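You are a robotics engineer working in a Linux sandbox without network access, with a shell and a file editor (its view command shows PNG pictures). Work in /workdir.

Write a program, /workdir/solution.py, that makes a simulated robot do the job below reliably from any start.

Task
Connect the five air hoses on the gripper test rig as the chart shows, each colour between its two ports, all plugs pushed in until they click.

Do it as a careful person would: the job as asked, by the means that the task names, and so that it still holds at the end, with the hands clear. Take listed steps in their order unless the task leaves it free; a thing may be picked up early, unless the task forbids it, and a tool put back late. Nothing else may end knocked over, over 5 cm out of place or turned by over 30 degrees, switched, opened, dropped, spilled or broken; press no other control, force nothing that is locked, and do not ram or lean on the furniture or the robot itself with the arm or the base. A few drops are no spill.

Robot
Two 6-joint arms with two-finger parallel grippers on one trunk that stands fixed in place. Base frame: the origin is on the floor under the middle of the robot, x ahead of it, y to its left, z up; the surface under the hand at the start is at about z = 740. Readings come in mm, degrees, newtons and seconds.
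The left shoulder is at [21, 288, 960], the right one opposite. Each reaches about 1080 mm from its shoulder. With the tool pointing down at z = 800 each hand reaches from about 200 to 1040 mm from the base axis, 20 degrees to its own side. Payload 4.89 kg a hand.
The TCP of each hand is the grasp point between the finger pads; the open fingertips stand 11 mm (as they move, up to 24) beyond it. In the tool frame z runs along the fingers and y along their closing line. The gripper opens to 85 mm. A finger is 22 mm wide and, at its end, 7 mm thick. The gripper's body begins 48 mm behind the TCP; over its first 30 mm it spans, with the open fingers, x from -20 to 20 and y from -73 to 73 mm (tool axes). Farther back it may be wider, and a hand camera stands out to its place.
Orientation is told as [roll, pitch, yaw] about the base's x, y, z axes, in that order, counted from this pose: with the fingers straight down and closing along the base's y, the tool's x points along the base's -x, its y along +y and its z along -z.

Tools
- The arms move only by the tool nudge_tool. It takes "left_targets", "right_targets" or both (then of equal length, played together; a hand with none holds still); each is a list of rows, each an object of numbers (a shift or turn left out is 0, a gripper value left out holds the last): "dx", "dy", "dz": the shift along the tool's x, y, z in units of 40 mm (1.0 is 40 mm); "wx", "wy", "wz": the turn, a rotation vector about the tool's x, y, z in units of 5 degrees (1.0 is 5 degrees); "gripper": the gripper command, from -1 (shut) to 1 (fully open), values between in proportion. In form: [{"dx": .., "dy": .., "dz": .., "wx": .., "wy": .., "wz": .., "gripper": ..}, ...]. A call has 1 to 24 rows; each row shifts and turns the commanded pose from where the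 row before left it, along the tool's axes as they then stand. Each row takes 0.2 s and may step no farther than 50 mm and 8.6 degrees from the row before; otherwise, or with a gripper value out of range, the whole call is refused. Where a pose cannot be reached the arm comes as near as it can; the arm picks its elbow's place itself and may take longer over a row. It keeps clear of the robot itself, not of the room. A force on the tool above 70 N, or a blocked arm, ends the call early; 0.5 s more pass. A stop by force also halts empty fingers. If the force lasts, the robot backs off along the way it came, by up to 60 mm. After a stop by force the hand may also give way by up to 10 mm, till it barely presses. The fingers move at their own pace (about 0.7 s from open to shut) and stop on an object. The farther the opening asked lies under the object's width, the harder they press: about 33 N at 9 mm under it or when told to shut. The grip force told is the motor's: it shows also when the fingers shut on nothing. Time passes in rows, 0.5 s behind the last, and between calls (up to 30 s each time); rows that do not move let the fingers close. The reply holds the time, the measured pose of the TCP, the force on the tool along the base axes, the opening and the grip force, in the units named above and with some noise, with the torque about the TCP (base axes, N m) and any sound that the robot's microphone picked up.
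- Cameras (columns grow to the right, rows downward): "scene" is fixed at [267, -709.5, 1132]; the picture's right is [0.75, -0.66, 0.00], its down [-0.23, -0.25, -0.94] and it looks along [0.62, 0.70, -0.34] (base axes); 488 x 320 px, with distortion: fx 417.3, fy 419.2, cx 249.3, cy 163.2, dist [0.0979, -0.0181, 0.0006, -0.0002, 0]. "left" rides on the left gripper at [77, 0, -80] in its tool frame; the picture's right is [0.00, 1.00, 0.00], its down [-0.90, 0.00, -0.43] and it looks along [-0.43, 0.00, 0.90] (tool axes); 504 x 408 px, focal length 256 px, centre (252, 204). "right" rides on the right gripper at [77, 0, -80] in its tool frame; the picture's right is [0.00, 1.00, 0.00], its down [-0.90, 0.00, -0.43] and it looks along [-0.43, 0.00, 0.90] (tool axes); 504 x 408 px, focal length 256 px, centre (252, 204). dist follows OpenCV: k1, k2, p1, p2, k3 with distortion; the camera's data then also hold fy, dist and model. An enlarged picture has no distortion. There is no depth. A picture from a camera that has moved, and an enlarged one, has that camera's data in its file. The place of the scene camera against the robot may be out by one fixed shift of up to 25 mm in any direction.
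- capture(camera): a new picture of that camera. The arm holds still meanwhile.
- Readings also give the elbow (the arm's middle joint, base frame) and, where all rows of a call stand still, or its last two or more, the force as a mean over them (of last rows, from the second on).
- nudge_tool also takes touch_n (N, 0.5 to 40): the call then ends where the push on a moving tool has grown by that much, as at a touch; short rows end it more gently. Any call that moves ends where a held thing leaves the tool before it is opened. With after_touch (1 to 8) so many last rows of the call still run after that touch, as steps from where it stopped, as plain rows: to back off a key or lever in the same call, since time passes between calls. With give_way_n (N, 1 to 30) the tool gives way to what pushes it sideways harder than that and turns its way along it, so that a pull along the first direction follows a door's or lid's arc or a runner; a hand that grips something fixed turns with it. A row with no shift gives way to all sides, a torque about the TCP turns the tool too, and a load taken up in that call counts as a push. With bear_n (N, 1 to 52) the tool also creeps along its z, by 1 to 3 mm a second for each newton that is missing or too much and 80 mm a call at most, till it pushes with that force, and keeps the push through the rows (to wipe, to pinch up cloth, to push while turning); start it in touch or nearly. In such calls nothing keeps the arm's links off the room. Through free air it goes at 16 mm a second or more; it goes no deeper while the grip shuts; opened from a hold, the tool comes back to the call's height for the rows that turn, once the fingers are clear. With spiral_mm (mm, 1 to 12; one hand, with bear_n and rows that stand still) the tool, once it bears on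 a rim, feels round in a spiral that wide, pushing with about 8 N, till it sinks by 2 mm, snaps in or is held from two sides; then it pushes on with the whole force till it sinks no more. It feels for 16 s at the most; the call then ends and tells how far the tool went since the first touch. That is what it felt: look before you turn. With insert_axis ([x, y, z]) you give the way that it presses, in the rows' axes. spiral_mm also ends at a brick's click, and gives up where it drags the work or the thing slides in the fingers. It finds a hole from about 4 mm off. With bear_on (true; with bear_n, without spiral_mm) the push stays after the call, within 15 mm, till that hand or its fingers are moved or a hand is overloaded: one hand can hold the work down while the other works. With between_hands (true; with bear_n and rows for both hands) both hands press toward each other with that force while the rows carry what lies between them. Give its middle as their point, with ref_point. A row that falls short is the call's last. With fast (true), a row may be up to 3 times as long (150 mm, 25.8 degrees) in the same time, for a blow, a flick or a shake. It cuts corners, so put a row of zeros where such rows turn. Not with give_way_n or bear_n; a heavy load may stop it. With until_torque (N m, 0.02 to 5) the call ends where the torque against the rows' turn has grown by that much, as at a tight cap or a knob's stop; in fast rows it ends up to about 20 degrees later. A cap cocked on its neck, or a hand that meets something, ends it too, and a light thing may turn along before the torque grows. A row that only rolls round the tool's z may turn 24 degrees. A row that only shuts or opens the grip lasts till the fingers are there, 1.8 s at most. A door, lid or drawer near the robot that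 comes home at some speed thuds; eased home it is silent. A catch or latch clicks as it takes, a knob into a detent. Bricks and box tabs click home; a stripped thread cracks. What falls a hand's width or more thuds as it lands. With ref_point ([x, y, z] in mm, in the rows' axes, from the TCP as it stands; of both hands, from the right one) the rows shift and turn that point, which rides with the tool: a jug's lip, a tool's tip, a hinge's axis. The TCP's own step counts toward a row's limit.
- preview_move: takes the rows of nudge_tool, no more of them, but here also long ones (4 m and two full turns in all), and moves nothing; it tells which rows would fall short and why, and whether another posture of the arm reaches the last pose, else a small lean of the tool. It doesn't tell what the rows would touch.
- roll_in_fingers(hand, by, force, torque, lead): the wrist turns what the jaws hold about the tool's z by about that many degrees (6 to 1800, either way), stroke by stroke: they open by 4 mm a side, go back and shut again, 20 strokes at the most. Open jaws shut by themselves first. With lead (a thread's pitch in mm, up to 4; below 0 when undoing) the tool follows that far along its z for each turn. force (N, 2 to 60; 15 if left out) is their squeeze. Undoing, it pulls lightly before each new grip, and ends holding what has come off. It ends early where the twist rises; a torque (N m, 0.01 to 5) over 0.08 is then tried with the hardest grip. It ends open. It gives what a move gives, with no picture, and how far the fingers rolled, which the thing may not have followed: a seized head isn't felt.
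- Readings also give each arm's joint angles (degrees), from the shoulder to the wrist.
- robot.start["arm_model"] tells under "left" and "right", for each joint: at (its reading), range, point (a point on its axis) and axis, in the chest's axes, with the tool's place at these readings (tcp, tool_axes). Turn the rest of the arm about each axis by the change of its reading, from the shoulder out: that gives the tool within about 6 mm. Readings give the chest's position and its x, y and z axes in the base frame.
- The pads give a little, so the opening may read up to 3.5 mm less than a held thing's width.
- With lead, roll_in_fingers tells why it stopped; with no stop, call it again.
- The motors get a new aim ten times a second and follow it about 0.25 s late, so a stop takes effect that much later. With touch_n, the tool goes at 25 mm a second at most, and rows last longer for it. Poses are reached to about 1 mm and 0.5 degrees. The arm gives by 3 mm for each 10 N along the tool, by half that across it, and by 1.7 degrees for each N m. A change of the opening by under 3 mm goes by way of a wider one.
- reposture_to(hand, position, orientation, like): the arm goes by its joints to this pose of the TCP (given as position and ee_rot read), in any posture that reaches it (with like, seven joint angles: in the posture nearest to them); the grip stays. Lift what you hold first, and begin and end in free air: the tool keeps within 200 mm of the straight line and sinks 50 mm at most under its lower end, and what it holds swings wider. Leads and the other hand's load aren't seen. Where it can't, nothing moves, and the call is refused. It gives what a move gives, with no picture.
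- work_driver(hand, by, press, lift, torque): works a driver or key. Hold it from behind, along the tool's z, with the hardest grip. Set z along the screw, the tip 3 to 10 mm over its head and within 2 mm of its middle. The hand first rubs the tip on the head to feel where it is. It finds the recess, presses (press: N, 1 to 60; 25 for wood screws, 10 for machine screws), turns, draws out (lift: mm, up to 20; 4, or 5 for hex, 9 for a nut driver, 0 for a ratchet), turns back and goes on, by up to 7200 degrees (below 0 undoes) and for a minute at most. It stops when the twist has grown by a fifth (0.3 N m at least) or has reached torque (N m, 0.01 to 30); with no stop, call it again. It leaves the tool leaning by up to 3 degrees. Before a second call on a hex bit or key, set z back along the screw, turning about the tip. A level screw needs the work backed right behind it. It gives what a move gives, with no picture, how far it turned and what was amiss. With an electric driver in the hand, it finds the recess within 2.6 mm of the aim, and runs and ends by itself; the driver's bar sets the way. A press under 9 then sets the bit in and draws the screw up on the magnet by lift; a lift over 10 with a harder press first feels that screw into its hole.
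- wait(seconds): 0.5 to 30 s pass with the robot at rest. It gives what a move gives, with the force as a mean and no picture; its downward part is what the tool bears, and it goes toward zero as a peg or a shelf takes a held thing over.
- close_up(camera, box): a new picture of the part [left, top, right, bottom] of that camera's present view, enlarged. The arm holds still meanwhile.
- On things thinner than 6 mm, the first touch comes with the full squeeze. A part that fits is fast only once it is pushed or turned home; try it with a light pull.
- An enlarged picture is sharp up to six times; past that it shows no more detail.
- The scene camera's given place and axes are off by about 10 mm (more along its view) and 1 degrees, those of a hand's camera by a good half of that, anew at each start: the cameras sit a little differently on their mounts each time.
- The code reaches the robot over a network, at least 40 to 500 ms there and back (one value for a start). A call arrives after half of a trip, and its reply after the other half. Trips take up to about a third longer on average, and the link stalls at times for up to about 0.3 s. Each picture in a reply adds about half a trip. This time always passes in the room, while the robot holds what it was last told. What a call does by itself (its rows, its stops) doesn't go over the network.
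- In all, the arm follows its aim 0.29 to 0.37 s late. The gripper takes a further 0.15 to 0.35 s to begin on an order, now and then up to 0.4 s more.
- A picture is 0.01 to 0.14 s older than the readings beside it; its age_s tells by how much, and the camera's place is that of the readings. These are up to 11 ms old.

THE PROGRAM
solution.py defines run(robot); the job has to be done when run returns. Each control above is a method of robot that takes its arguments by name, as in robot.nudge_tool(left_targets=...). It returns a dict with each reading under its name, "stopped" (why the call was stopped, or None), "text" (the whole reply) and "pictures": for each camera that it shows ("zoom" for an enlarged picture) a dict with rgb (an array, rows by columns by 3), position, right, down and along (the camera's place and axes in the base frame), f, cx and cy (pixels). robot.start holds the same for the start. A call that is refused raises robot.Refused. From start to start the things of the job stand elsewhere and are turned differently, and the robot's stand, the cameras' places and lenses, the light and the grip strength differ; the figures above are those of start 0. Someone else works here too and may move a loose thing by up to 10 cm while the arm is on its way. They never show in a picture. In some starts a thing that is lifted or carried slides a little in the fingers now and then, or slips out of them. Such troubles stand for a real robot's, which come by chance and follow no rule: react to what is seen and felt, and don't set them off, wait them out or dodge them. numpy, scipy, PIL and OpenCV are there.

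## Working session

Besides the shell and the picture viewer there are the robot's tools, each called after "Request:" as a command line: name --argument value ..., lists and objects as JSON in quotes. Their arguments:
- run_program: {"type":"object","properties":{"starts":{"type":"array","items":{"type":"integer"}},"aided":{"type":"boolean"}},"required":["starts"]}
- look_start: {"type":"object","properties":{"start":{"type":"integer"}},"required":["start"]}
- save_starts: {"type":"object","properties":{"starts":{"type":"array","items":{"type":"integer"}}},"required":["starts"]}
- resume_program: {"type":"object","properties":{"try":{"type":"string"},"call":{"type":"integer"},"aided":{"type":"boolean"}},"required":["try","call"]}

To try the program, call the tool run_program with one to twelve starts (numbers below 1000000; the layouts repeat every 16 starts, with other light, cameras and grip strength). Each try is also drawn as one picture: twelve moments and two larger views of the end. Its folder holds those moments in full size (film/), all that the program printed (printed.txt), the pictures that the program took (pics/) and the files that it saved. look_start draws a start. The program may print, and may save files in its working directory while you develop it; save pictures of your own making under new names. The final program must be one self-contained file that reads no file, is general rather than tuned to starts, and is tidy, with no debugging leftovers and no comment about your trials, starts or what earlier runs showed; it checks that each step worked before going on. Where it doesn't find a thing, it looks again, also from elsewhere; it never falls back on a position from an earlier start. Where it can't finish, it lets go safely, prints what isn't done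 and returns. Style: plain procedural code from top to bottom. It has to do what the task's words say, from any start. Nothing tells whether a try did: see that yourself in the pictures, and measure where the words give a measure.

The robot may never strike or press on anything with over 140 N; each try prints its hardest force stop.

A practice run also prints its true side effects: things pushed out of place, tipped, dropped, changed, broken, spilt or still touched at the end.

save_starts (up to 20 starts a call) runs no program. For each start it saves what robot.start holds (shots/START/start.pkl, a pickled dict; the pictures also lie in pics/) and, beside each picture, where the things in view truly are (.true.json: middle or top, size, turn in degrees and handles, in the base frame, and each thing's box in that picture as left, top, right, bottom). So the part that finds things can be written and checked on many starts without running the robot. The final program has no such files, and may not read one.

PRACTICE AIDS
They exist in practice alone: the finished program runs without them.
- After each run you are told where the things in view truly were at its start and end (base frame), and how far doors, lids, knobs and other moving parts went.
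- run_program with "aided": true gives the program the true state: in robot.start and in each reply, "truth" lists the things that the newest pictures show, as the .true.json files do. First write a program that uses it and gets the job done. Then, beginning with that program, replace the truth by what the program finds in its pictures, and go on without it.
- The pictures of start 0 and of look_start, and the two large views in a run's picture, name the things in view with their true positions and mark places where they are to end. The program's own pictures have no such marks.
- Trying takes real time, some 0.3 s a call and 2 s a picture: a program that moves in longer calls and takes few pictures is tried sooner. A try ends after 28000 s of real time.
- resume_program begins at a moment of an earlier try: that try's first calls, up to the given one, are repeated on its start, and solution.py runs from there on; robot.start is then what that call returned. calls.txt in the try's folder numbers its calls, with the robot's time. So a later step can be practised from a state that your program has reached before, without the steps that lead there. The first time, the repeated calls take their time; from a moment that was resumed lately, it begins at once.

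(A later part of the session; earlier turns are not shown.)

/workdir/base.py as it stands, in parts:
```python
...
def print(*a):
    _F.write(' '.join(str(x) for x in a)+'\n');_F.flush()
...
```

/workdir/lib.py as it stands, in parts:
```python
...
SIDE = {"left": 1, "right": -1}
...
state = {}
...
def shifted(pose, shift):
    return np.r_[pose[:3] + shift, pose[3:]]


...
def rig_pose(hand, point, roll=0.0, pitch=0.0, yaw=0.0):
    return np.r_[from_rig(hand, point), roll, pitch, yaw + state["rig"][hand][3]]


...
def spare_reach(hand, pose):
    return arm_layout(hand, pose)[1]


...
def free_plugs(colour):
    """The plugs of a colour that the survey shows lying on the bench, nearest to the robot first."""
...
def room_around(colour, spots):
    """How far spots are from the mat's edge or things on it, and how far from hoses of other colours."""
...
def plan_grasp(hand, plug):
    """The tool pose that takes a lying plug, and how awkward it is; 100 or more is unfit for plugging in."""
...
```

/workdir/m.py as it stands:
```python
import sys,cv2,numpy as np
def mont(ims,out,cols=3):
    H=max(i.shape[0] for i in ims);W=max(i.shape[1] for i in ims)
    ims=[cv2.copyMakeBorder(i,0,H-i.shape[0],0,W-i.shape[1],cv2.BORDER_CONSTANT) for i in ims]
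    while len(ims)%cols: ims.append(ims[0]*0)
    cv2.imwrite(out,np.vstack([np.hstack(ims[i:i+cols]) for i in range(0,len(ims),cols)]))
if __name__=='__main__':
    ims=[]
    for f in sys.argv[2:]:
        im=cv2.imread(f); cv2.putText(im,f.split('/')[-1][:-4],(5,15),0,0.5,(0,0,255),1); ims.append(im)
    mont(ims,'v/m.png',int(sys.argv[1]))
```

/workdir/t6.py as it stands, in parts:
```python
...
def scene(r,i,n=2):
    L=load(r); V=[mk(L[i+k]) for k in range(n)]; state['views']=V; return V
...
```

```bash
cd /workdir && cat src/f_act.py src/g_run.py src/z_debug.py src/x_res.py
```

```text
# ---------------------------------------------------------------- handling plugs

def still_holds(hand):
    return opening(hand) > state["held_width"] - 5


def carry(robot, hand, *poses):
    """Take the held plug smoothly through poses; tells whether it got there."""
    return all(move(robot, hand, within_reach(hand, pose), step=28, eased=True) and still_holds(hand) for pose in poses)


def at_height(hand, height):
    """The present pose, at a height over the bench."""
    pose = tool_pose(hand)
    return shifted(pose, [0, 0, bench_z(hand) + height - pose[2]])


def let_go(robot, hand):
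    """Open the fingers a little and draw them up and out."""
    set_grip(robot, hand, max(23.0, opening(hand)))
    if tool_pose(hand)[2] < bench_z(hand) + 150:
        move(robot, hand, within_reach(hand, shifted(at_height(hand, 170), [-8, 0, 0])), step=20)
    move(robot, hand, survey_pose(hand), grip=WIDE)


def look_closely(robot, hand, colour, plug):
    """Find a lying plug again from straight above and from behind, which also tells how high it lies."""
    views = []
    for ahead, up in ((85, 150), (0, 70)):
        pose = plan_grasp(hand, plug)[0]
        if pose is None:
            return None
        move(robot, hand, within_reach(hand, shifted(pose, ahead * heading(pose[5]) + [0, 0, up])), grip=60)
        views.append(look(robot, hand, (84, 0, 420, 272) if ahead else HOVER_BOX))
        found = [seen for seen in lying_plugs(views[-1], colour) if np.linalg.norm(seen[:3] - plug[:3]) < 130]
        plug = min(found, key=lambda seen: np.linalg.norm(seen[:3] - plug[:3]), default=plug)
    if not found:
        return None
    freedoms = np.diag([3, 3, 4, 0, 8, 6])[[0, 1, 2, 4, 5]]
    raised = fit_plug(views, colour, plug, freedoms, np.array([0, 0, 0.002, 0.01, 0]))[0]
    return raised if raised[2] > plug[2] + 4 else plug


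def grip_at(robot, hand, pose, width, sink=2.0):
    """Lower the open fingers to a pose, or to a light touch just under it, and shut them to a width."""
    move(robot, hand, shifted(pose, [0, 0, 24]), grip=READY, step=15)
    settle(robot, hand, pose[:3] + [0, 0, 24], 1.0)
    slide(robot, hand, pose[:3] - [0, 0, sink] - tool_pose(hand)[:3], 3, touch_n=6)
    if tool_pose(hand)[2] > pose[2] + 8:
        return False
    set_grip(robot, hand, width)
    state["held_width"] = opening(hand)
    return 2 * width <= opening(hand) < 24


def pick_plug(robot, hand, colour, plug):
    """Take a lying plug by its hexagon; gives the grasp's awkwardness, or None where it failed."""
    plug = look_closely(robot, hand, colour, rig_pose(hand, plug[:3], *plug[3:]))
    pose, awkwardness = plan_grasp(hand, plug) if plug is not None else (None, None)
    return awkwardness if pose is not None and grip_at(robot, hand, pose, SHUT) else None


def hang_and_lay(robot, hand, plug, landing, side):
    """Lift a hose by the held plug until it hangs free, and lay it along the front of the rig."""
    top = to_rig(hand, at_height(hand, 410)[:3]) - 110 * heading(plug[5])
    top[0] = np.clip(top[0], CHECK_X, -30)
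    lifted = np.r_[from_rig(hand, top), 0, LEAN, tool_pose(hand)[5]]
    return carry(robot, hand, at_height(hand, 130), lifted, *laying_poses(hand, landing, side))


def put_down(robot, hand, colour, mate, side, span, flip=0, tail=0.0):
    """Lay a plug on clear mat, pointing to `side`, with the hand at most `span` from the hose's other end.

    `flip` is the tool's yaw against the plug's, and `tail` how far beyond the fingers the plug is.
    """
    def pose_over(spot):
        return holding_pose(hand, spot - back + [0, 0, CARRY_Z + 10 + min(tail, 30)], 95 * side + flip)

    def allowed(spot):
        return np.linalg.norm(spot - back - mate) < span and spare_reach(hand, pose_over(spot)) > 15

    back = tail * heading(95 * side)
    spot = clear_spot(colour, mate[1] + min(span + tail, 310) * side, side, allowed)[0]
    if spot is not None:
        carry(robot, hand, pose_over(spot))
    if still_holds(hand) and clear_of_rig(hand, at_height(hand, 24), READY):
        slide(robot, hand, (at_height(hand, 25) - tool_pose(hand))[:3], 5, touch_n=5)


def aim_plug(robot, hand, colour, port):
    """Look how the plug sits in the fingers; gives the tool pose that sets its tip in a port's mouth, or None."""
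    if not carry(robot, hand, holding_pose(hand, [CHECK_X, PORTS[port], CARRY_Z])):
        return None
    pose = tool_pose(hand)
    plug, sureness = held_plug(look(robot, hand, HOLD_BOX), colour, pose)
    tip = (from_plug(plug, [STEM_END, 0, 0]) - pose[:3]) @ tool_axes(pose)
    droop = plug[4] - (pose[4] - LEAN)
    mouth = rig_pose(hand, [0, PORTS[port], 0], 0, LEAN - droop * (abs(droop) > 3), 0)
    mouth = shifted(mouth, -tool_axes(mouth) @ tip)
    finger_x = to_rig(hand, from_tool(mouth, [-11, 0, 24]))[0]
    fit = sureness > 0.36 and -13 < droop < 28 and finger_x < HEX_HALF - STEM_END
    return mouth if fit and spare_reach(hand, mouth) > 20 else None


def depth_in(hand, mouth):
    return (tool_pose(hand) - mouth)[:3] @ heading(mouth[5])


def enter_port(robot, hand, mouth):
    """Bring the held plug's tip into the port, feeling for the hole where it meets the rim."""
    inward = heading(mouth[5])
    before = shifted(mouth, -6 * inward)
    if not carry(robot, hand, shifted(before, [0, 0, CARRY_Z])) or not move(robot, hand, before, step=8):
        return False
    settle(robot, hand, before[:3], 0.7)
    slide(robot, hand, 12 * inward, 2, touch_n=7)
    if depth_in(hand, mouth) < 4 and still_holds(hand):
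        axis = (inward @ tool_axes(tool_pose(hand))).tolist()
        play(robot, hand, [{"dx": 0.0}] * 3, bear_n=18, spiral_mm=4, insert_axis=axis)
    return depth_in(hand, mouth) >= 4 and still_holds(hand)


def push_home(robot, hand, mouth):
    """Push the held plug on until it clicks, try it with a light pull and leave it right in."""
    inward, home = heading(mouth[5]), STEM_END - HEX_HALF
    for push in (22, 34):
        if not state["clicked"] and still_holds(hand):
            slide(robot, hand, (home + 0.5 * push - depth_in(hand, mouth)) * inward, 2, touch_n=push)
    if not still_holds(hand) or depth_in(hand, mouth) < home - 4:
        return state["clicked"]
    slide(robot, hand, -14 * inward, 0.8, touch_n=min(40, 6 + max(0.0, -force(hand) @ inward)))
    if depth_in(hand, mouth) < home - 5:
        return False
    slide(robot, hand, 14 * inward, 1.2, touch_n=min(40, 8 + max(0.0, force(hand) @ inward)))
    return True


def plug_in(robot, hand, colour, port):
    for _ in range(3):
        mouth = aim_plug(robot, hand, colour, port)
        if mouth is None:
            break
        state["clicked"] = False
        if enter_port(robot, hand, mouth) and push_home(robot, hand, mouth):
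            state["seated"][port] = colour
            return True
        back = shifted(mouth, -15 * heading(mouth[5]))
        if not still_holds(hand) or not move(robot, hand, back, step=4, touch_n=25):
            break
    return False


def push_again(robot, colour, port, gap):
    """Take hold of a plug that sticks in its port and push it home."""
    hand = max(SIDE, key=lambda hand: spare_reach(hand, holding_pose(hand, port_plug(port)[:3])))
    pose = holding_pose(hand, port_plug(port, gap)[:3])
    mouth = holding_pose(hand, [-STEM_END, PORTS[port], 0])
    park(robot, other(hand))
    move(robot, hand, within_reach(hand, shifted(pose, [0, 0, 70])), grip=READY)
    state["clicked"] = False
    if grip_at(robot, hand, pose, SHUT) and push_home(robot, hand, mouth):
        state["seated"][port] = colour
    let_go(robot, hand)
    return port in state["seated"]


def fetch_by_hose(robot, colour):
    """Draw a plug that cannot be taken where it is onto clear mat, by its hose."""
    plan = plan_hose_grasp(colour) if colour in state["hoses"] else None
    if plan is None:
        return
    hand, pose, tail, flip, far_end, point = plan
    state["failed"].append(point)
    ports = open_ports(colour)
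    if len(ports) == 1:
        side, span = np.sign(PORTS[ports[0]] - far_end[1]), 0.9 * (HOSE_LENGTH - CONE_END - tail)
    else:
        side, span = (-1 if far_end[1] > 0 else 1), 350
    park(robot, other(hand))
    move(robot, hand, within_reach(hand, shifted(pose, [0, 0, 150])), grip=READY)
    if grip_at(robot, hand, pose, 0):
        slack = 20 * (far_end - point) / np.linalg.norm(far_end - point)
        if carry(robot, hand, shifted(at_height(hand, 110), slack)):
            put_down(robot, hand, colour, far_end, side, span, flip, tail)
    let_go(robot, hand)


def connect_plug(robot, colour, hand, plug):
    """Take a free plug of a hose and bring it to its port, or else to a better place."""
    plugs, ports = state["plugs"][colour], open_ports(colour)
    park(robot, other(hand))
    awkwardness = pick_plug(robot, hand, colour, plug)
    if awkwardness is None:
        state["failed"].append(plug[:3])
        let_go(robot, hand)
        return False
    usable = [port for port in ports if awkwardness < 100 and reaches_port(hand, port)]
    if len(ports) == 2:
        port, mate, side = plan_landing(hand, colour, usable)
        trailing = [end for end in plugs if end is not plug and end[0] < -110 and abs(wrap(end[5] - 90 * side)) < 30]
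        if port and trailing and side * (trailing[0][1] - PORTS[port]) > 150:
            ready = carry(robot, hand, at_height(hand, 100))
        else:
            ready = hang_and_lay(robot, hand, plug, mate, side)
        side, span = -side, 310
    else:
        port = usable[0] if usable else None
        mate = np.array([-HEX_HALF, sum(PORTS[name] for name in CHART[colour]) - PORTS[ports[0]], 0])
        side, span = np.sign(PORTS[ports[0]] - mate[1]), 265
        ready = carry(robot, hand, at_height(hand, 100))
    done = ready and port is not None and plug_in(robot, hand, colour, port)
    if not done and still_holds(hand):
        put_down(robot, hand, colour, mate, side, span, 180 * (awkwardness >= 180))
    let_go(robot, hand)
    return done


# ---------------------------------------------------------------- the job

def next_hose(robot, setbacks):
    """A hose that is half connected, else one that lies under no other; troublesome ones wait their turn."""
    ranks = {colour: (setbacks[colour] // 6, len(open_ports(colour))) for colour in filter(open_ports, CHART)}
    covers = {}
    for colour in ranks:
        if ranks[colour] == min(ranks.values()):
            covers[colour] = covered_length(robot, colour) if len(open_ports(colour)) == 2 else 0
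            if covers[colour] == 0:
                break
    return min(covers, key=covers.get, default=None)


def advance(robot, colour):
    """Do the next step for a hose; tells whether one more plug is in."""
    for port in open_ports(colour):
        gap = standing_out(colour, port)
        if gap is not None:
            return push_again(robot, colour, port, gap)
    choice = choose_plug(colour)
    if choice is None:
        survey(robot, (110, -110, 0))
        choice = choose_plug(colour)
    if choice is None:
        fetch_by_hose(robot, colour)
        return False
    return connect_plug(robot, colour, *choice)


def connect_hoses(robot):
    setbacks = dict.fromkeys(CHART, 0)
    for _ in range(30):
        survey(robot)
        colour = next_hose(robot, setbacks)
        if colour is None or setbacks[colour] >= 12:
            break
        if not advance(robot, colour):
            setbacks[colour] += 1


def run(robot):
    begin(robot)
    if all(find_rig(robot, hand) for hand in SIDE):
        connect_hoses(robot)
    for colour in CHART:
        for port in open_ports(colour):
            print(f"Not done: the {colour} hose is not in {port}.")


import pickle as _pk, time as _tm, copy as _cp, inspect as _ins
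_F=open('out.txt','w'); _T0=_tm.time(); _N=[0]
np.set_printoptions(suppress=True,precision=1,linewidth=200)
def _s(x):
    if isinstance(x,(float,np.floating)): return f'{x:.2f}'
    if isinstance(x,dict): return '{}' if len(x)>6 else str(x)
    if isinstance(x,(list,tuple)): return '('+' '.join(_s(y) for y in x)+')'
    return ' '.join(str(x).split())
def log(*a):
    _F.write(f"[{state['readings']['t']:.0f}/{_N[0]}/v{len(_V)}] "+' '.join(_s(x) for x in a)+'\n');_F.flush()
_V=[];_TR=[None]
_mv=make_view
def make_view(picture,hand,pose,width):
    v=_mv(picture,hand,pose,width)
    tag=[f.function for f in _ins.stack()[2:5] if f.function[0]!='<'][0]
    _V.append(0)
    st=_cp.deepcopy({k:x for k,x in state.items() if k not in('views','readings','hoses')})
    with open('views.pkl','ab') as f: _pk.dump(dict(picture=picture,hand=hand,pose=pose,width=width,tag=tag,state=st,truth=_TR[0],call=_N[0]),f)
    return v
class _R:
    def __init__(s,r): s.r=r; s.start=r.start; s.Refused=r.Refused
    def __str__(s): return ''
    def __getattr__(s,k):
        def f(**kw):
            r=getattr(s.r,k)(**kw); _N[0]+=1
            if 'truth' in r: _TR[0]=r['truth']
            if k=='nudge_tool':
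                h='left' if 'left_targets' in kw else 'right'
                ex=[l[:170] for l in r['text'].split('\n') if not l.startswith(('left_','right_','chest','t:','left j','right j')) and 'as much as was asked' not in l]
                if ex: log('   !',ex,np.array(r[h+'_position']),np.array(r[h+'_ee_rot']))
                if len(kw)>1 and state['rig'].get(h) is not None: log('     .',{a:round(float(b)) for a,b in kw.items() if a[-2:]=='_n'},to_rig(h,r[h+'_position']),np.array(r[h+'_wrist_force']),'stop' if r['stopped'] else '')
            return r
        return f
def _trace(name):
    g=globals()[name]
    def f(*a,**k):
        r=g(*a,**k); h=[x for x in a if isinstance(x,str) and x in SIDE]
        log(name,*[x for x in a if not isinstance(x,(dict,_R)) and not callable(x)],'->',r,*(['op',opening(h[0])] if h else [])); return r
    globals()[name]=f
for _n in 'find_rig covered_length choose_plug plan_landing look_closely pick_plug hang_and_lay put_down held_plug aim_plug enter_port push_home advance fetch_by_hose plan_hose_grasp push_again'.split():
    if _n in globals(): _trace(_n)
_run=run
def run(robot):
    try: _run(_R(robot))
    except Exception:
        import traceback; _F.write(traceback.format_exc()); print('CRASH',traceback.format_exc()[-200:])
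    finally: log('END real',_tm.time()-_T0,'cpu',_tm.process_time())
def restore(robot,run,call):
    import pickle,glob
    begin(robot); st=None
    with open(glob.glob(f'/workdir/runs/{run}')[0]+'/views.pkl','rb') as f:
        while True:
            try: e=pickle.load(f)
            except Exception: break
            if e['call']<=call: st=e['state']
    state.update(st)
def tr(robot,c,hand,tag=''):
    r=robot.capture(camera='scene')
    log(tag,to_rig(hand,tool_pose(hand)[:3]),tool_pose(hand)[3:],[(to_rig(hand,t['centre']),t['tilt']) for t in r['truth'] if c in t['name'] and 'plug' in t['name'] and np.linalg.norm(t['centre']-tool_pose(hand)[:3])>40])
```

```bash
cd /workdir && ls runs | tail -30 && cat st.py && python st.py '012*' && grep -n -B3 -A6 "enter_port" runs/012*_3*/out.txt | cut -c1-230 | head -70
```

```text
002_start1
003_start0
004_start0
004_start16
004_start32
005_start0
006_start0
007_start0
008_start0
009_start13
009_start7
010_start7
011_start10
011_start11
011_start13
011_start14
011_start5
011_start9
012_start10
012_start11
012_start13
012_start14
012_start15
012_start3
012_start5
012_start7
013_start10
import sys,glob,re
for d in sorted(glob.glob(f'runs/{sys.argv[1]}')):
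    t=open(d+'/out.txt').read()
    c=lambda p:len(re.findall(p,t))
    print(d[5:].ljust(16),'snap',c('snap'),'slip',c('left the tool'),'adv-',c(r'advance \w+ -> False'),'pick-',c(r'pick_plug.*-> None'),'aim-',c(r'aim_plug.*-> None'),'enter-',c('enter_port.*False'),'push-',c('push_home.*False'),'spiral',c('bear_n'),'hose',c('fetch_by'),'again',c('push_again'),'other',set(re.sub(r'[\d.]+','#',x)[:90] for x in re.findall(r'! \((?!heard: snap\))(.*)\) \[',t) if 'left the tool' not in x),t.strip().split('\n')[-1][:24],open(d+'/printed.txt').read()[:200])
012_start10      snap 12 slip 0 adv- 3 pick- 0 aim- 0 enter- 0 push- 0 spiral 0 hose 2 again 0 other {'heard: pop'} [1046/445/v94] END real  
012_start11      snap 10 slip 0 adv- 10 pick- 0 aim- 0 enter- 0 push- 0 spiral 2 hose 0 again 0 other {'the right tool went since the first touch: [#, -#, #] heard: snap stopped in row # (right ', 'the right tool went since the first touch: [#, #, -#] heard: snap stopped in row # (right '} [1200/542/v104] END real 
012_start13      snap 10 slip 1 adv- 3 pick- 0 aim- 0 enter- 0 push- 0 spiral 1 hose 0 again 0 other {'the right tool went since the first touch: [#, #, -#] heard: snap stopped in row # (right '} [807/363/v80] END real 1 
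012_start14      snap 10 slip 0 adv- 1 pick- 0 aim- 0 enter- 0 push- 0 spiral 0 hose 0 again 0 other set() [721/332/v69] END real 9 
012_start15      snap 10 slip 0 adv- 3 pick- 0 aim- 0 enter- 0 push- 0 spiral 1 hose 0 again 0 other {'the left tool went since the first touch: [#, -#, #] heard: snap stopped in row # (left ha'} [777/388/v76] END real 1 
012_start3       snap 10 slip 0 adv- 1 pick- 0 aim- 0 enter- 0 push- 0 spiral 0 hose 0 again 0 other set() [692/315/v68] END real 8 
012_start5       snap 10 slip 0 adv- 1 pick- 0 aim- 0 enter- 0 push- 0 spiral 0 hose 0 again 0 other set() [654/341/v73] END real 9 
012_start7       snap 11 slip 0 adv- 3 pick- 0 aim- 0 enter- 0 push- 1 spiral 2 hose 0 again 0 other {'the right tool went since the first touch: [#, #, #] heard: snap stopped in row # (right h', 'the right tool went since the first touch: [#, -#, -#] heard: snap stopped in row # (right', 'heard: pop'} [923/400/v81] END real 1 grep: runs/012*_3*/out.txt: No such file or directory
```

```bash
cd /workdir && cat src/x_lay.py; cat vw.py; cat t6.py
```

```text
def restore(robot,run,call):
    import pickle,glob
    begin(robot); st=None
    with open(glob.glob(f'/workdir/runs/{run}')[0]+'/views.pkl','rb') as f:
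        while True:
            try: e=pickle.load(f)
            except Exception: break
            if e['call']<=call: st=e['state']
    state.update(st)
def tr(robot,c,hand,tag=''):
    r=robot.capture(camera='scene')
    log(tag,to_rig(hand,tool_pose(hand)[:3]),tool_pose(hand)[3:],[(to_rig(hand,t['centre']),t['tilt']) for t in r['truth'] if c in t['name'] and 'plug' in t['name'] and np.linalg.norm(t['centre']-tool_pose(hand)[:3])>40])

def run(robot):
    begin(robot); h='right'
    state.update(rig={h:np.array([837.6212562854884, -135.04698219327614, 785.0046864093664, -0.02289415638417187])},held_width=17.5)
    plug=np.array([-63.1,-197.7,-36.9,0,0,-96.1]); hand=h
    top = to_rig(hand, at_height(hand, 410)[:3]) - 110 * heading(plug[5])
    top[0] = np.clip(top[0], CHECK_X, -30)
    lifted = np.r_[from_rig(hand, top), 0, LEAN, tool_pose(hand)[5]]
    for k,p in enumerate([at_height(hand, 130), lifted, *laying_poses(hand, np.array([-173,70,0.]), 1),holding_pose(h,[CHECK_X,-209,CARRY_Z]),holding_pose(h,[-36,-209,CARRY_Z])]):
        carry(robot,h,p)
        for _ in range(6 if k in (1,2) else 1): tr(robot,'yellow',h,k)
import pickle,sys,glob,numpy as np,cv2
import lib
from lib import *
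from m import mont
np.set_printoptions(suppress=True,precision=1,linewidth=200)
def load(run):
    d=glob.glob(f'runs/{run}')[0]; out=[]
    with open(d+'/views.pkl','rb') as f:
        while True:
            try: out.append(pickle.load(f))
            except Exception: return out
def mk(e):
    import copy
    state.clear(); state.update(copy.deepcopy(e['state']))
    return make_view(e['picture'],e['hand'],e['pose'],e['width'])
def bgr(v,t=''):
    im=np.ascontiguousarray(v['rgb'][...,::-1]).copy(); cv2.putText(im,str(t),(4,16),0,.55,(0,0,255),2); return im
COL=dict(yellow=(0,255,255),green=(0,255,0),blue=(255,0,0),red=(0,0,255),black=(255,0,255),metal=(160,160,160),mat=(0,50,0))
def layers(v):
    return np.uint8(np.clip(sum(v[k][...,None]*np.array(c) for k,c in COL.items())*(0.4+0.6*v['clear'][...,None]),0,255))
def outline(im,v,p,col=(255,255,255)):
    c,w=draw_plug(v,p); e=cv2.morphologyEx(c,cv2.MORPH_GRADIENT,np.ones((2,2)))>0; im[w][e]=col
if __name__=='__main__':
    L=load(sys.argv[1])
    if len(sys.argv)==2: print([(i,e['tag'],e['call']) for i,e in enumerate(L)]); sys.exit()
    ims=[]
    for a in sys.argv[2:]:
        v=mk(L[int(a.rstrip('L'))]); ims.append(layers(v) if a.endswith('L') else bgr(v,a))
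    mont(ims,'v/m.png',min(3,len(ims)))
from vw import *
import time
def scene(r,i,n=2):
    L=load(r); V=[mk(L[i+k]) for k in range(n)]; state['views']=V; return V
def draw(V,t=''):
    ims=[bgr(v,t) for v in V]
    for c in CHART:
        P=free_plugs(c); S=[np.array([-14,PORTS[p],0,0,0,0.]) for p in CHART[c] if p in state['seated']]
        E=S+sorted(P,key=lambda p:p[0])
        if not E: continue
        path=trace_hose(V,c,E[0])
        for v,im in zip(V,ims):
            for p in P: outline(im,v,rig_pose(v['hand'],p[:3],*p[3:]))
            for q in project(v,from_rig(v['hand'],path)): cv2.circle(im,tuple(np.int32(np.round(q))),1,COL[c] if c!='blue' else (255,255,0),-1)
    return ims
if __name__=='__main__':
  ims=[]
  for a in sys.argv[1:]:
    r,i=a.split(':'); t=time.time(); ims+=draw(scene(r,int(i)),a)[::-1]; print(time.time()-t)
  mont([i[40:] for i in ims],'v/m.png',4)
```

```bash
cd /workdir && cut -c1-200 runs/012_start3/out.txt | head -100
```

```text
[27/19/v6] find_rig left -> True op 85.30
[58/38/v12] find_rig right -> True op 85.20
[61/41/v14] covered_length yellow -> 0
[61/41/v14] choose_plug yellow -> (right [-126.1 -180.7 -36.9 0. 0. -100.6])
[74/46/v16] look_closely right yellow [ 710.9 -315.3 748. 0. 0. -100.7] -> [ 711.9 -316.1 748. 0. 0. -101. ] op 60.40
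[76/48/v16] . {'touch_n': 6} [-124.8 -176. -19.7] [-1.3 0. 3.7] 
[82/49/v16] pick_plug right yellow [-126.1 -180.7 -36.9 0. 0. -100.6] -> 0 op 17.50
[82/49/v16] plan_landing right yellow (VALVE 5 LIFT DOWN) -> (LIFT DOWN [-173. 70. 0.] 1.00) op 17.50
[97/54/v16] hang_and_lay right [-126.1 -180.7 -36.9 0. 0. -100.6] [-173. 70. 0.] 1.00 -> True op 17.50
[101/56/v17] held_plug yellow [ 696.3 -344.4 825.4 0. -9.9 -0.1] -> ([ 702.4 -343.8 807.2 0.8 0.4 -0.5] 0.48)
[101/56/v17] aim_plug right yellow LIFT DOWN -> [ 800.8 -344.2 803.2 0. -10. -0.1] op 17.50
[106/59/v17] . {'touch_n': 7} [ -30.9 -209.2 18.2] [-2.7 0.6 0.6] 
[109/59/v17] enter_port right [ 800.8 -344.2 803.2 0. -10. -0.1] -> True op 17.50
[109/60/v17] ! (heard: snap) [ 818.4 -344.1 802.7] [-0.1 -9.4 0.1]
[109/60/v17] . {'touch_n': 22} [ -18.5 -209.4 17.8] [-1.5 0.2 -0.2] stop
[112/61/v17] . {'touch_n': 8} [ -18.9 -209.4 17.5] [ 0.9 -0.1 -3. ] stop
[113/62/v17] . {'touch_n': 9} [ -18.7 -209.4 17.6] [-0.3 -0.2 -1. ] stop
[115/62/v17] push_home right [ 800.8 -344.2 803.2 0. -10. -0.1] -> True op 17.50
[121/65/v17] advance yellow -> True
[124/68/v19] choose_plug yellow -> (right [-190.3 3.4 -36.9 0. 0. 106.7])
[138/73/v21] look_closely right yellow [ 647. -131.1 748. 0. 0. 106.6] -> [ 646. -131.8 748. 0. 0. 106. ] op 60.40
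[140/75/v21] . {'touch_n': 6} [-188.5 -1.8 -20. ] [0. 0.2 3.3] 
[145/76/v21] pick_plug right yellow [-190.3 3.4 -36.9 0. 0. 106.7] -> 0 op 17.80
[152/79/v22] held_plug yellow [ 695.9 -202.7 825.9 0.1 -10. -0.2] -> ([ 701.5 -202.4 807.6 0.2 0.2 0.5] 0.51)
[152/79/v22] aim_plug right yellow VALVE 5 -> [ 801.6 -203.4 803.3 0. -10. -0.1] op 17.80
[157/82/v22] . {'touch_n': 7} [-30.4 -68.4 18.3] [-3. 0.3 1.1] 
[160/82/v22] enter_port right [ 801.6 -203.4 803.3 0. -10. -0.1] -> True op 17.80
[160/83/v22] ! (heard: snap) [ 818.6 -202.8 803.1] [ 0. -9.3 -0.1]
[160/83/v22] . {'touch_n': 22} [-18.6 -68.1 18.2] [-0.2 -0.9 -1.5] stop
[163/84/v22] . {'touch_n': 6} [-18.9 -68.1 18. ] [ 0.7 0.4 -2.5] stop
[164/85/v22] . {'touch_n': 9} [-18.7 -68.1 18.1] [-2. 0.5 -0.2] stop
[166/85/v22] push_home right [ 801.6 -203.4 803.3 0. -10. -0.1] -> True op 17.80
[173/88/v22] advance yellow -> True
[176/91/v24] covered_length green -> 0
[176/91/v24] choose_plug green -> (left [-184.8 266.8 -36.9 0. 0. -179.6])
[190/96/v26] look_closely left green [ 652. 132. 748.3 0. 0. -179.6] -> [ 652.2 132.1 748.3 0. 0. -179.1] op 61.00
[192/98/v26] . {'touch_n': 6} [-177.6 266.7 -20. ] [-0.4 0.3 0.7] stop
[197/99/v26] pick_plug left green [-184.8 266.8 -36.9 0. 0. -179.6] -> 0 op 17.30
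[197/99/v26] plan_landing left green () -> (None [-173. 140. 0.] 1) op 17.30
[214/104/v26] hang_and_lay left [-184.8 266.8 -36.9 0. 0. -179.6] [-173. 140. 0.] 1 -> True op 17.30
[216/106/v26] . {'touch_n': 5} [-172.5 -154.1 -18.9] [-0.6 -0.1 -0.4] 
[220/106/v26] put_down left green [-173. 140. 0.] -1 310 0 -> None op 17.30
[228/109/v26] advance green -> False
[231/112/v28] covered_length green -> 0
[231/112/v28] choose_plug green -> (right [-173. -162.2 -36.9 0. 0. -95.8])
[245/117/v30] look_closely right green [ 664. -296.7 748. 0. 0. -95.9] -> [ 664.3 -297.4 748. 0. 0. -95.6] op 60.50
[247/119/v30] . {'touch_n': 6} [-172.2 -157.7 -19.7] [-1.2 -0.3 2.5] 
[252/120/v30] pick_plug right green [-173. -162.2 -36.9 0. 0. -95.8] -> 0 op 17.50
[252/120/v30] plan_landing right green (VALVE 4 LIFT UP) -> (LIFT UP [-173. 100. 0.] 1.00) op 17.50
[258/123/v31] held_plug green [ 696.7 -305.9 825.8 0. -10. -0.1] -> ([ 701.3 -305.7 808.5 -2.9 2.7 -1. ] 0.47)
[258/123/v31] aim_plug right green LIFT UP -> [ 802.4 -305.5 803.6 0. -10. -0.1] op 17.50
[264/126/v31] . {'touch_n': 7} [ -29.5 -171.1 18.8] [-3.4 0.3 -0.4] 
[266/126/v31] enter_port right [ 802.4 -305.5 803.6 0. -10. -0.1] -> True op 17.50
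[266/127/v31] ! (heard: snap) [ 819.1 -306. 802.5] [-0.1 -9.4 0. ]
[266/127/v31] . {'touch_n': 22} [ -17.9 -171.3 17.6] [-0.7 0.3 -1.7] stop
[269/128/v31] . {'touch_n': 7} [ -18.1 -171.3 17.4] [ 0.6 -0.5 -2.8] stop
[271/129/v31] . {'touch_n': 9} [ -17.9 -171.3 17.5] [-1.7 0.2 -0.1] stop
[272/129/v31] push_home right [ 802.4 -305.5 803.6 0. -10. -0.1] -> True op 17.50
[278/132/v31] advance green -> True
[282/135/v33] choose_plug green -> (right [-186.4 43.7 -36.9 0. 0. 106.4])
[294/140/v35] look_closely right green [651. -90.8 748. 0. 0. 106.3] -> [649.5 -91.9 748. 0. 0. 105.2] op 60.00
[297/143/v35] . {'touch_n': 6} [-186.4 37.5 -19.6] [-1.4 0.2 2.3] 
[302/144/v35] pick_plug right green [-186.4 43.7 -36.9 0. 0. 106.4] -> 0 op 17.60
[309/147/v36] held_plug green [ 695.8 -168.9 826. 0.2 -10.2 -0.1] -> ([ 701.8 -168.3 807.9 -0.2 0.1 0.4] 0.49)
[309/147/v36] aim_plug right green VALVE 4 -> [ 801.3 -169.4 803.1 0. -10. -0.1] op 17.60
[314/150/v36] . {'touch_n': 7} [-30.7 -34.2 18.3] [-4.1 2.3 -0.1] 
[317/150/v36] enter_port right [ 801.3 -169.4 803.1 0. -10. -0.1] -> True op 17.60
[317/151/v36] ! (heard: snap) [ 817.9 -168.9 802.8] [-0.3 -9.2 -0.2]
[317/151/v36] . {'touch_n': 22} [-19.3 -34.2 17.9] [ 0.7 0.3 -1.7] stop
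[320/152/v36] . {'touch_n': 6} [-19.5 -34.3 17.7] [ 0.2 1. -3.2] stop
[321/153/v36] . {'touch_n': 8} [-19.4 -34.3 17.7] [-0.8 0.8 -1.8] stop
[323/153/v36] push_home right [ 801.3 -169.4 803.1 0. -10. -0.1] -> True op 17.60
[329/156/v36] advance green -> True
[332/159/v38] covered_length red -> 0
[332/159/v38] choose_plug red -> (right [ -50.9 -301.5 -36.9 0. 0. 171.6])
[346/164/v40] look_closely right red [ 785.9 -436.2 748. 0. 0. 171.5] -> [ 785.7 -437.2 748. 0. 0. 170.7] op 59.70
[349/166/v40] . {'touch_n': 6} [ -45.2 -303.9 -19.6] [-1.6 -0.1 2.7] 
[354/167/v40] pick_plug right red [ -50.9 -301.5 -36.9 0. 0. 171.6] -> 0 op 17.50
[354/167/v40] plan_landing right red (VALVE 2 GRIPPER SHUT) -> (GRIPPER SHUT [-173. -160. 0.] -1.00) op 17.50
[379/174/v40] hang_and_lay right [ -50.9 -301.5 -36.9 0. 0. 171.6] [-173. -160. 0.] -1.00 -> True op 17.50
[383/176/v41] held_plug red [696.7 -18.6 826.5 0. -10.2 0. ] -> ([705. -17.6 807.7 1.6 -1.8 0.4] 0.51)
[383/176/v41] aim_plug right red GRIPPER SHUT -> [799.2 -19.9 802.8 0. -10. -0.1] op 17.50
[389/179/v41] . {'touch_n': 7} [-32.7 115.2 17.6] [-3.2 3.2 -0.2] 
[392/179/v41] enter_port right [799.2 -19.9 802.8 0. -10. -0.1] -> True op 17.50
[392/180/v41] ! (heard: snap) [816.5 -19.2 803.1] [ 0.1 -9.1 0. ]
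[392/180/v41] . {'touch_n': 22} [-20.9 115.5 18.2] [-0.9 3.3 0. ] stop
[395/181/v41] . {'touch_n': 7} [-21.1 115.5 17.9] [ 1.2 1.7 -0.5] stop
[396/182/v41] . {'touch_n': 9} [-21. 115.5 18. ] [-0.7 0. -0.6] stop
[398/182/v41] push_home right [799.2 -19.9 802.8 0. -10. -0.1] -> True op 17.50
[405/185/v41] advance red -> True
[408/188/v43] choose_plug red -> (right [-186.2 -101.6 -36.9 0. 0. -106.9])
[420/193/v45] look_closely right red [ 650.9 -236.1 748. 0. 0. -107. ] -> [ 651.5 -236.5 748. 0. 0. -107.1] op 60.70
[423/195/v45] . {'touch_n': 6} [-183.7 -95.3 -19.8] [0. 0. 1.8] 
[427/196/v45] pick_plug right red [-186.2 -101.6 -36.9 0. 0. -106.9] -> 0 op 17.60
[434/199/v46] held_plug red [ 696.1 -100.4 827.1 0.4 -10. 0. ] -> ([704.6 -99.9 807.8 2.3 0. -0.4] 0.52)
[434/199/v46] aim_plug right red VALVE 2 -> [ 798.8 -100.9 804.1 0. -10. -0.1] op 17.60
[440/202/v46] . {'touch_n': 7} [-33. 33.9 18.3] [-2.2 0.9 -1.4] 
[442/202/v46] enter_port right [ 798.8 -100.9 804.1 0. -10. -0.1] -> True op 17.60
[442/203/v46] ! (heard: snap) [ 816.4 -100.8 803.1] [ 0. -9.4 -0.3]
[442/203/v46] . {'touch_n': 22} [-20.9 33.9 18.2] [-1.3 0.1 -0.7] stop
```

```bash
cd /workdir && cut -c1-200 runs/013_start10/out.txt; grep -E "choose_plug|plan_landing|put_down|advance|pick_plug" runs/012_start11/out.txt | cut -c1-200 | head -60
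```

```text
[82/2/v0] 0 [ -63.2 -192.5 86.2] [ 0.1 -4.7 -97.9] (([-32.7 89. -37. ] 86))
[87/4/v0] 1 [-49.7 -82.9 364.4] [ -0.1 -10.1 -97.8] (([-24.6 4. 73. ] 5))
[87/5/v0] 1 [-49.7 -82.9 364.4] [ -0.1 -10.1 -97.8] (([-43.6 22. 77. ] 6))
[87/6/v0] 1 [-49.7 -82.9 364.4] [ -0.1 -10.1 -97.8] (([-60.6 -34. 69. ] 7))
[87/7/v0] 1 [-49.7 -82.9 364.4] [ -0.1 -10.1 -97.8] (([-51.6 -64. 69. ] 13))
[87/8/v0] 1 [-49.7 -82.9 364.4] [ -0.1 -10.1 -97.8] (([-49.6 -55. 68. ] 11))
[87/9/v0] 1 [-49.7 -82.9 364.4] [ -0.1 -10.1 -97.8] (([-48.6 -48. 68. ] 10))
[91/11/v0] 2 [-164.9 6.5 364.1] [ 0.1 -10.2 -83.1] (([-237.7 114. 86. ] 17))
[91/12/v0] 2 [-164.9 6.5 364.1] [ 0.1 -10.2 -83.1] (([-225.7 105. 80. ] 13))
[91/13/v0] 2 [-164.9 6.5 364.1] [ 0.1 -10.2 -83.1] (([-215.7 97. 77. ] 10))
[91/14/v0] 2 [-164.9 6.5 364.1] [ 0.1 -10.2 -83.1] (([-208.7 92. 74. ] 7))
[91/15/v0] 2 [-164.9 6.5 364.1] [ 0.1 -10.2 -83.1] (([-202.7 88. 73. ] 6))
[91/16/v0] 2 [-164.9 6.5 364.1] [ 0.1 -10.2 -83.1] (([-197.7 84. 71. ] 4))
[95/18/v0] 3 [-163.5 2.1 270.9] [ 0. -9.9 -82.7] (([-158.6 54. -20. ] 17))
[99/20/v0] 4 [-136. -221.5 51. ] [ 0. -9.9 -82.7] (([-164.6 69. -37. ] 90))
[104/22/v0] 5 [-140.7 -208.9 41.4] [ -0.3 -10. -0.1] (([-178.6 36. -37. ] 90))
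[106/24/v0] 6 [ -41.8 -208.7 41.2] [ 0.2 -10.1 0.3] (([-181.6 19. -37. ] 90))
[106/24/v0] END real 138.16 cpu 0.81
[58/41/v14] choose_plug yellow -> (right [ -54.4 -196. -36.9 0. 0. -93.7])
[78/50/v16] pick_plug right yellow [ -54.4 -196. -36.9 0. 0. -93.7] -> 15 op 17.50
[78/50/v16] plan_landing right yellow (VALVE 5 LIFT DOWN) -> (LIFT DOWN [-173. 70. 0.] 1.00) op 17.50
[117/66/v17] advance yellow -> True
[120/69/v19] choose_plug yellow -> (right [-193.1 2.8 -36.9 0. 0. 107. ])
[140/78/v21] pick_plug right yellow [-193.1 2.8 -36.9 0. 0. 107. ] -> 0 op 17.60
[166/90/v22] advance yellow -> True
[169/93/v24] choose_plug green -> (left [-146.1 192.1 -36.9 0. 0. -178.3])
[190/102/v26] pick_plug left green [-146.1 192.1 -36.9 0. 0. -178.3] -> 0 op 17.60
[190/102/v26] plan_landing left green (VALVE 4) -> (None [-173. 210. 0.] 1) op 17.60
[213/109/v26] put_down left green [-173. 210. 0.] -1 310 0 -> None op 17.60
[220/112/v26] advance green -> False
[223/115/v28] choose_plug green -> (left [-192.9 213.8 -36.9 0. 0. 103.8])
[243/124/v30] pick_plug left green [-192.9 213.8 -36.9 0. 0. 103.8] -> 0 op 17.60
[243/124/v30] plan_landing left green (VALVE 4) -> (None [-173. 180. 0.] 1) op 17.60
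[271/132/v30] put_down left green [-173. 180. 0.] -1 310 0 -> None op 17.60
[278/135/v30] advance green -> False
[281/138/v32] choose_plug green -> (left [-187.4 287.6 -36.9 0. 0. 110.1])
[302/147/v34] pick_plug left green [-187.4 287.6 -36.9 0. 0. 110.1] -> 0 op 17.70
[302/147/v34] plan_landing left green (VALVE 4) -> (None [-173. 210. 0.] 1) op 17.70
[328/155/v34] put_down left green [-173. 210. 0.] -1 310 0 -> None op 17.70
[336/158/v34] advance green -> False
[339/161/v36] choose_plug green -> (left [-185.1 215.7 -36.9 0. 0. 100.4])
[359/170/v38] pick_plug left green [-185.1 215.7 -36.9 0. 0. 100.4] -> 0 op 17.60
[359/170/v38] plan_landing left green (VALVE 4) -> (None [-173. 180. 0.] 1) op 17.60
[386/178/v38] put_down left green [-173. 180. 0.] -1 310 0 -> None op 17.60
[394/181/v38] advance green -> False
[397/184/v40] choose_plug green -> (left [-179.8 292.8 -36.9 0. 0. 106.6])
[416/192/v42] pick_plug left green [-179.8 292.8 -36.9 0. 0. 106.6] -> 0 op 17.60
[416/192/v42] plan_landing left green (VALVE 4) -> (None [-173. 210. 0.] 1) op 17.60
[443/200/v42] put_down left green [-173. 210. 0.] -1 310 0 -> None op 17.60
[451/203/v42] advance green -> False
[454/206/v44] choose_plug green -> (left [-147.5 213.7 -36.9 0. 0. 85.3])
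[474/215/v46] pick_plug left green [-147.5 213.7 -36.9 0. 0. 85.3] -> 0 op 17.70
[474/215/v46] plan_landing left green (VALVE 4) -> (None [-173. 180. 0.] 1) op 17.70
[501/223/v46] put_down left green [-173. 180. 0.] -1 310 0 -> None op 17.70
[509/226/v46] advance green -> False
[512/229/v48] choose_plug red -> (right [ -61.4 -309.6 -36.9 0. 0. 166.3])
[534/238/v50] pick_plug right red [ -61.4 -309.6 -36.9 0. 0. 166.3] -> 0 op 17.60
[534/238/v50] plan_landing right red (VALVE 2 GRIPPER SHUT) -> (GRIPPER SHUT [-173. -160. 0.] -1.00) op 17.60
[575/255/v51] advance red -> True
[579/258/v53] choose_plug red -> (right [-148.8 -120.4 -36.9 0. 0. -96.6])
[599/266/v55] pick_plug right red [-148.8 -120.4 -36.9 0. 0. -96.6] -> 0 op 17.30
[630/281/v56] advance red -> True
[633/284/v58] choose_plug black -> (right [-165.4 -258.5 -36.9 0. 0. 176. ])
[654/293/v60] pick_plug right black [-165.4 -258.5 -36.9 0. 0. 176. ] -> 0 op 17.70
[654/293/v60] plan_landing right black (VALVE 3 SUPPLY OUT) -> (VALVE 3 [-173. -280. 0.] -1.00) op 17.70
[704/312/v61] advance black -> True
[706/315/v63] choose_plug black -> (right [-184. -217.8 -36.9 0. 0. -107.3])
[724/323/v65] pick_plug right black [-184. -217.8 -36.9 0. 0. -107.3] -> 0 op 17.80
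[754/336/v66] advance black -> True
[758/339/v68] choose_plug blue -> (left [ -62. 212.4 -36.9 0. 0. -173. ])
[779/349/v70] pick_plug left blue [ -62. 212.4 -36.9 0. 0. -173. ] -> 0 op 17.80
[779/349/v70] plan_landing left blue (VALVE 1 GRIPPER OPEN) -> (VALVE 1 [-118. 230. 0.] 1.00) op 17.80
[821/367/v71] advance blue -> True
[824/370/v73] choose_plug blue -> (left [-91.9 245.3 -36.9 0. 0. 42.9])
[841/380/v75] pick_plug left blue [-91.9 245.3 -36.9 0. 0. 42.9] -> 0 op 17.50
[866/394/v76] advance blue -> True
[869/397/v78] choose_plug green -> (left [-193.5 276.5 -36.9 0. 0. 113.7])
[887/405/v80] pick_plug left green [-193.5 276.5 -36.9 0. 0. 113.7] -> 0 op 17.60
```

```bash
cd /workdir && python t6.py '012_start11:28' '012_start11:32' '012_start10:12' '012_start3:12' && python - <<'E'
from t6 import *
for i in (28,32,36,40,44):
    V=scene('012_start11',i)
    state['plugs']={'green':free_plugs('green')}
    for plug in state['plugs']['green']:
        room = room_around('green', plug[:3])[1]
        for hand in SIDE:
            pose,cost=plan_grasp(hand, rig_pose(hand, plug[:3], *plug[3:]))
            print(i,plug,hand,room,cost,None if pose is None else (spare_reach(hand,pose),spare_reach(hand,shifted(pose,[0,0,380]))))
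E
```

```text
1.397111415863037
1.4689087867736816
3.8241159915924072
4.106445074081421
28 [-192.   213.6  -36.9    0.     0.   104. ] left 10.3938 0 (np.float64(241.37115683630066), np.float64(98.53966871329965))
28 [-192.   213.6  -36.9    0.     0.   104. ] right 10.3938 0 (np.float64(145.897268779795), np.float64(26.577379816564417))
32 [-186.7  288.5  -36.9    0.     0.   109.4] left 10.3938 0 (np.float64(267.21102251327306), np.float64(119.23480748283555))
32 [-186.7  288.5  -36.9    0.     0.   109.4] right 10.3938 0 (np.float64(87.03509531806492), np.float64(-24.135679190450105))
36 [-184.3  216.1  -36.9    0.     0.   100.5] left 12.3938 0 (np.float64(238.2336082834869), np.float64(96.54440585970974))
36 [-184.3  216.1  -36.9    0.     0.   100.5] right 12.3938 0 (np.float64(140.99169879873057), np.float64(22.88548880375936))
40 [-179.2  293.7  -36.9    0.     0.   104.7] left 10.3938 0 (np.float64(265.43659540773456), np.float64(118.57508450538))
40 [-179.2  293.7  -36.9    0.     0.   104.7] right 10.3938 0 (np.float64(81.41823601404974), np.float64(-28.39241676905533))
44 [-146.8  214.9  -36.9    0.     0.    84.3] left 10.3938 0 (np.float64(216.60292357989613), np.float64(81.50710347608765))
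44 [-146.8  214.9  -36.9    0.     0.    84.3] right 10.3938 0 (np.float64(123.20302208458463), np.float64(9.608576669798595))
```

View /workdir/v/m.png

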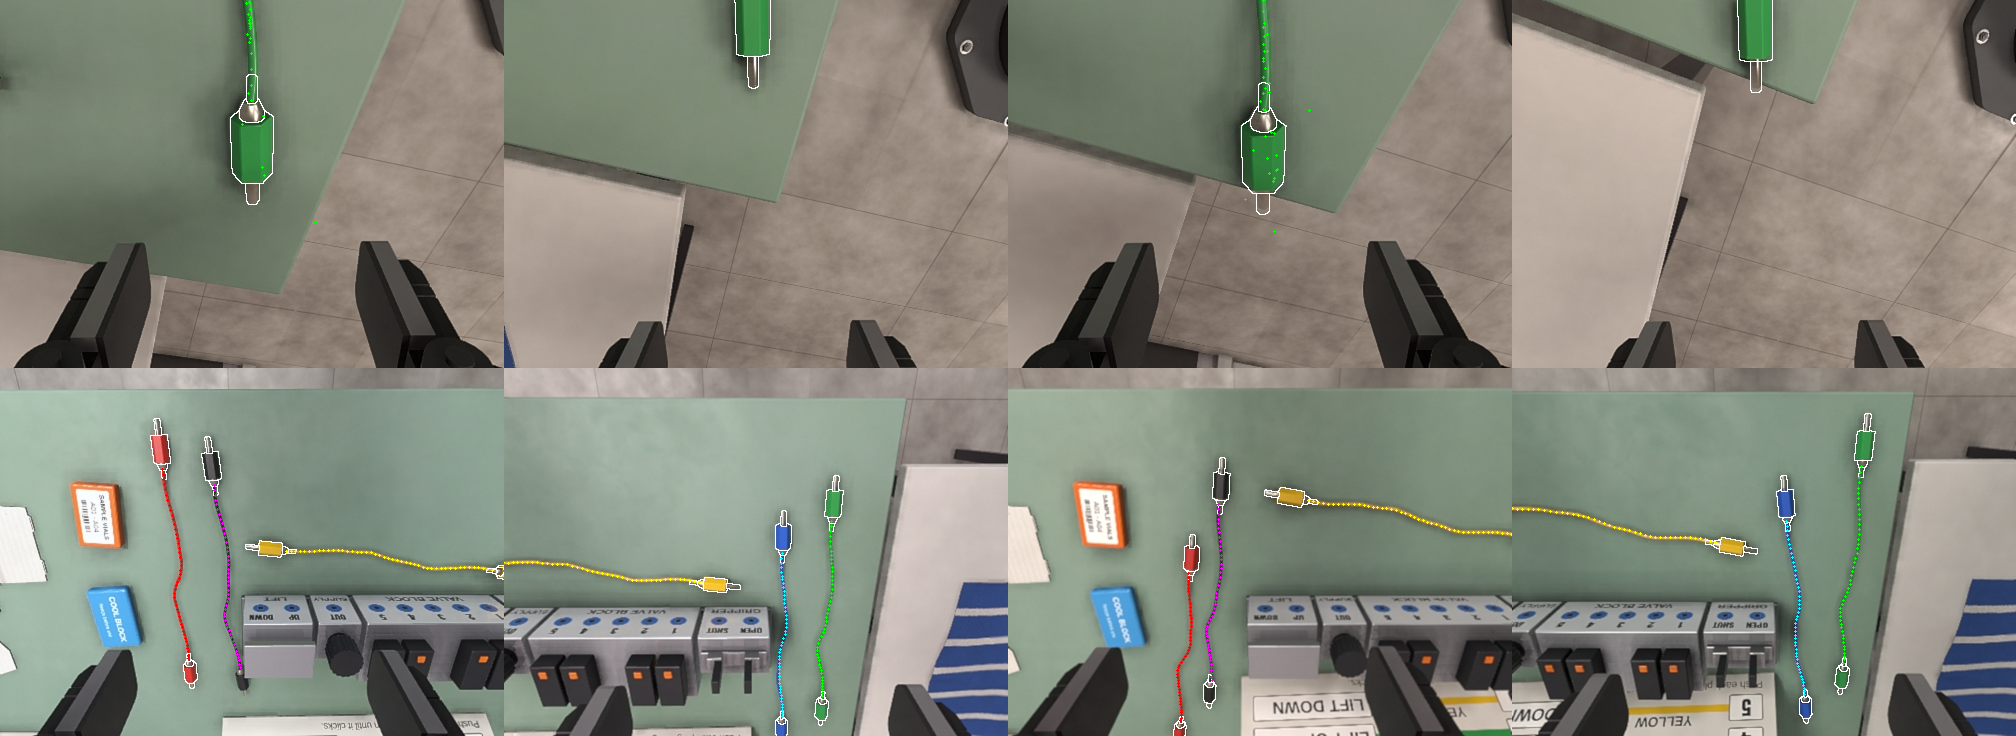

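```bash
cd /workdir && python t6.py '012_start11:26' '012_start11:30' '012_start11:22' '012_start3:26' && python - <<'E'
from t6 import *
for i in (26,30,34,38,42):
    V=scene('012_start11',i)
    state['plugs']={'green':free_plugs('green')}
    for plug in state['plugs']['green']:
        room = room_around('green', plug[:3])[1]
        for hand in SIDE:
            pose,cost=plan_grasp(hand, rig_pose(hand, plug[:3], *plug[3:]))
            print(i,plug,hand,room,cost,None if pose is None else (round(spare_reach(hand,pose)),round(spare_reach(hand,shifted(pose,[0,0,380])))))
E
```

```text
3.0183372497558594
2.5494282245635986
2.854804754257202
2.9810240268707275
26 [-192.9  213.8  -36.9    0.     0.   103.8] left 23.1814 0 (242, 99)
26 [-192.9  213.8  -36.9    0.     0.   103.8] right 23.1814 0 (147, 27)
26 [-171.8  -90.9  -36.9    0.     0.   -95.8] left 13.181399 0 (106, -6)
26 [-171.8  -90.9  -36.9    0.     0.   -95.8] right 13.181399 0 (251, 108)
30 [-187.4  287.6  -36.9    0.     0.   110.1] left 21.5752 0 (267, 119)
30 [-187.4  287.6  -36.9    0.     0.   110.1] right 21.5752 0 (88, -24)
30 [-173.4  -14.2  -36.9    0.     0.   -97. ] left 15.181399 0 (156, 36)
30 [-173.4  -14.2  -36.9    0.     0.   -97. ] right 15.181399 0 (214, 77)
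34 [-185.1  215.7  -36.9    0.     0.   100.4] left 24.7876 0 (239, 97)
34 [-185.1  215.7  -36.9    0.     0.   100.4] right 24.7876 0 (142, 24)
34 [-172.5  -89.2  -36.9    0.     0.   -96.2] left 13.181399 0 (107, -5)
34 [-172.5  -89.2  -36.9    0.     0.   -96.2] right 13.181399 0 (250, 107)
38 [-179.8  292.8  -36.9    0.     0.   106.6] left 126.3442 0 (264, 117)
38 [-179.8  292.8  -36.9    0.     0.   106.6] right 126.3442 0 (81, -29)
38 [-174.3  -11.4  -36.9    0.     0.   -96.9] left 116.350395 0 (159, 38)
38 [-174.3  -11.4  -36.9    0.     0.   -96.9] right 116.350395 0 (213, 76)
42 [-172.   -90.5  -36.9    0.     0.   -95. ] left 12.7876 0 (107, -5)
42 [-172.   -90.5  -36.9    0.     0.   -95. ] right 12.7876 0 (251, 108)
42 [-147.5  213.7  -36.9    0.     0.    85.3] left 20.393799 0 (216, 81)
42 [-147.5  213.7  -36.9    0.     0.    85.3] right 20.393799 0 (124, 10)
```

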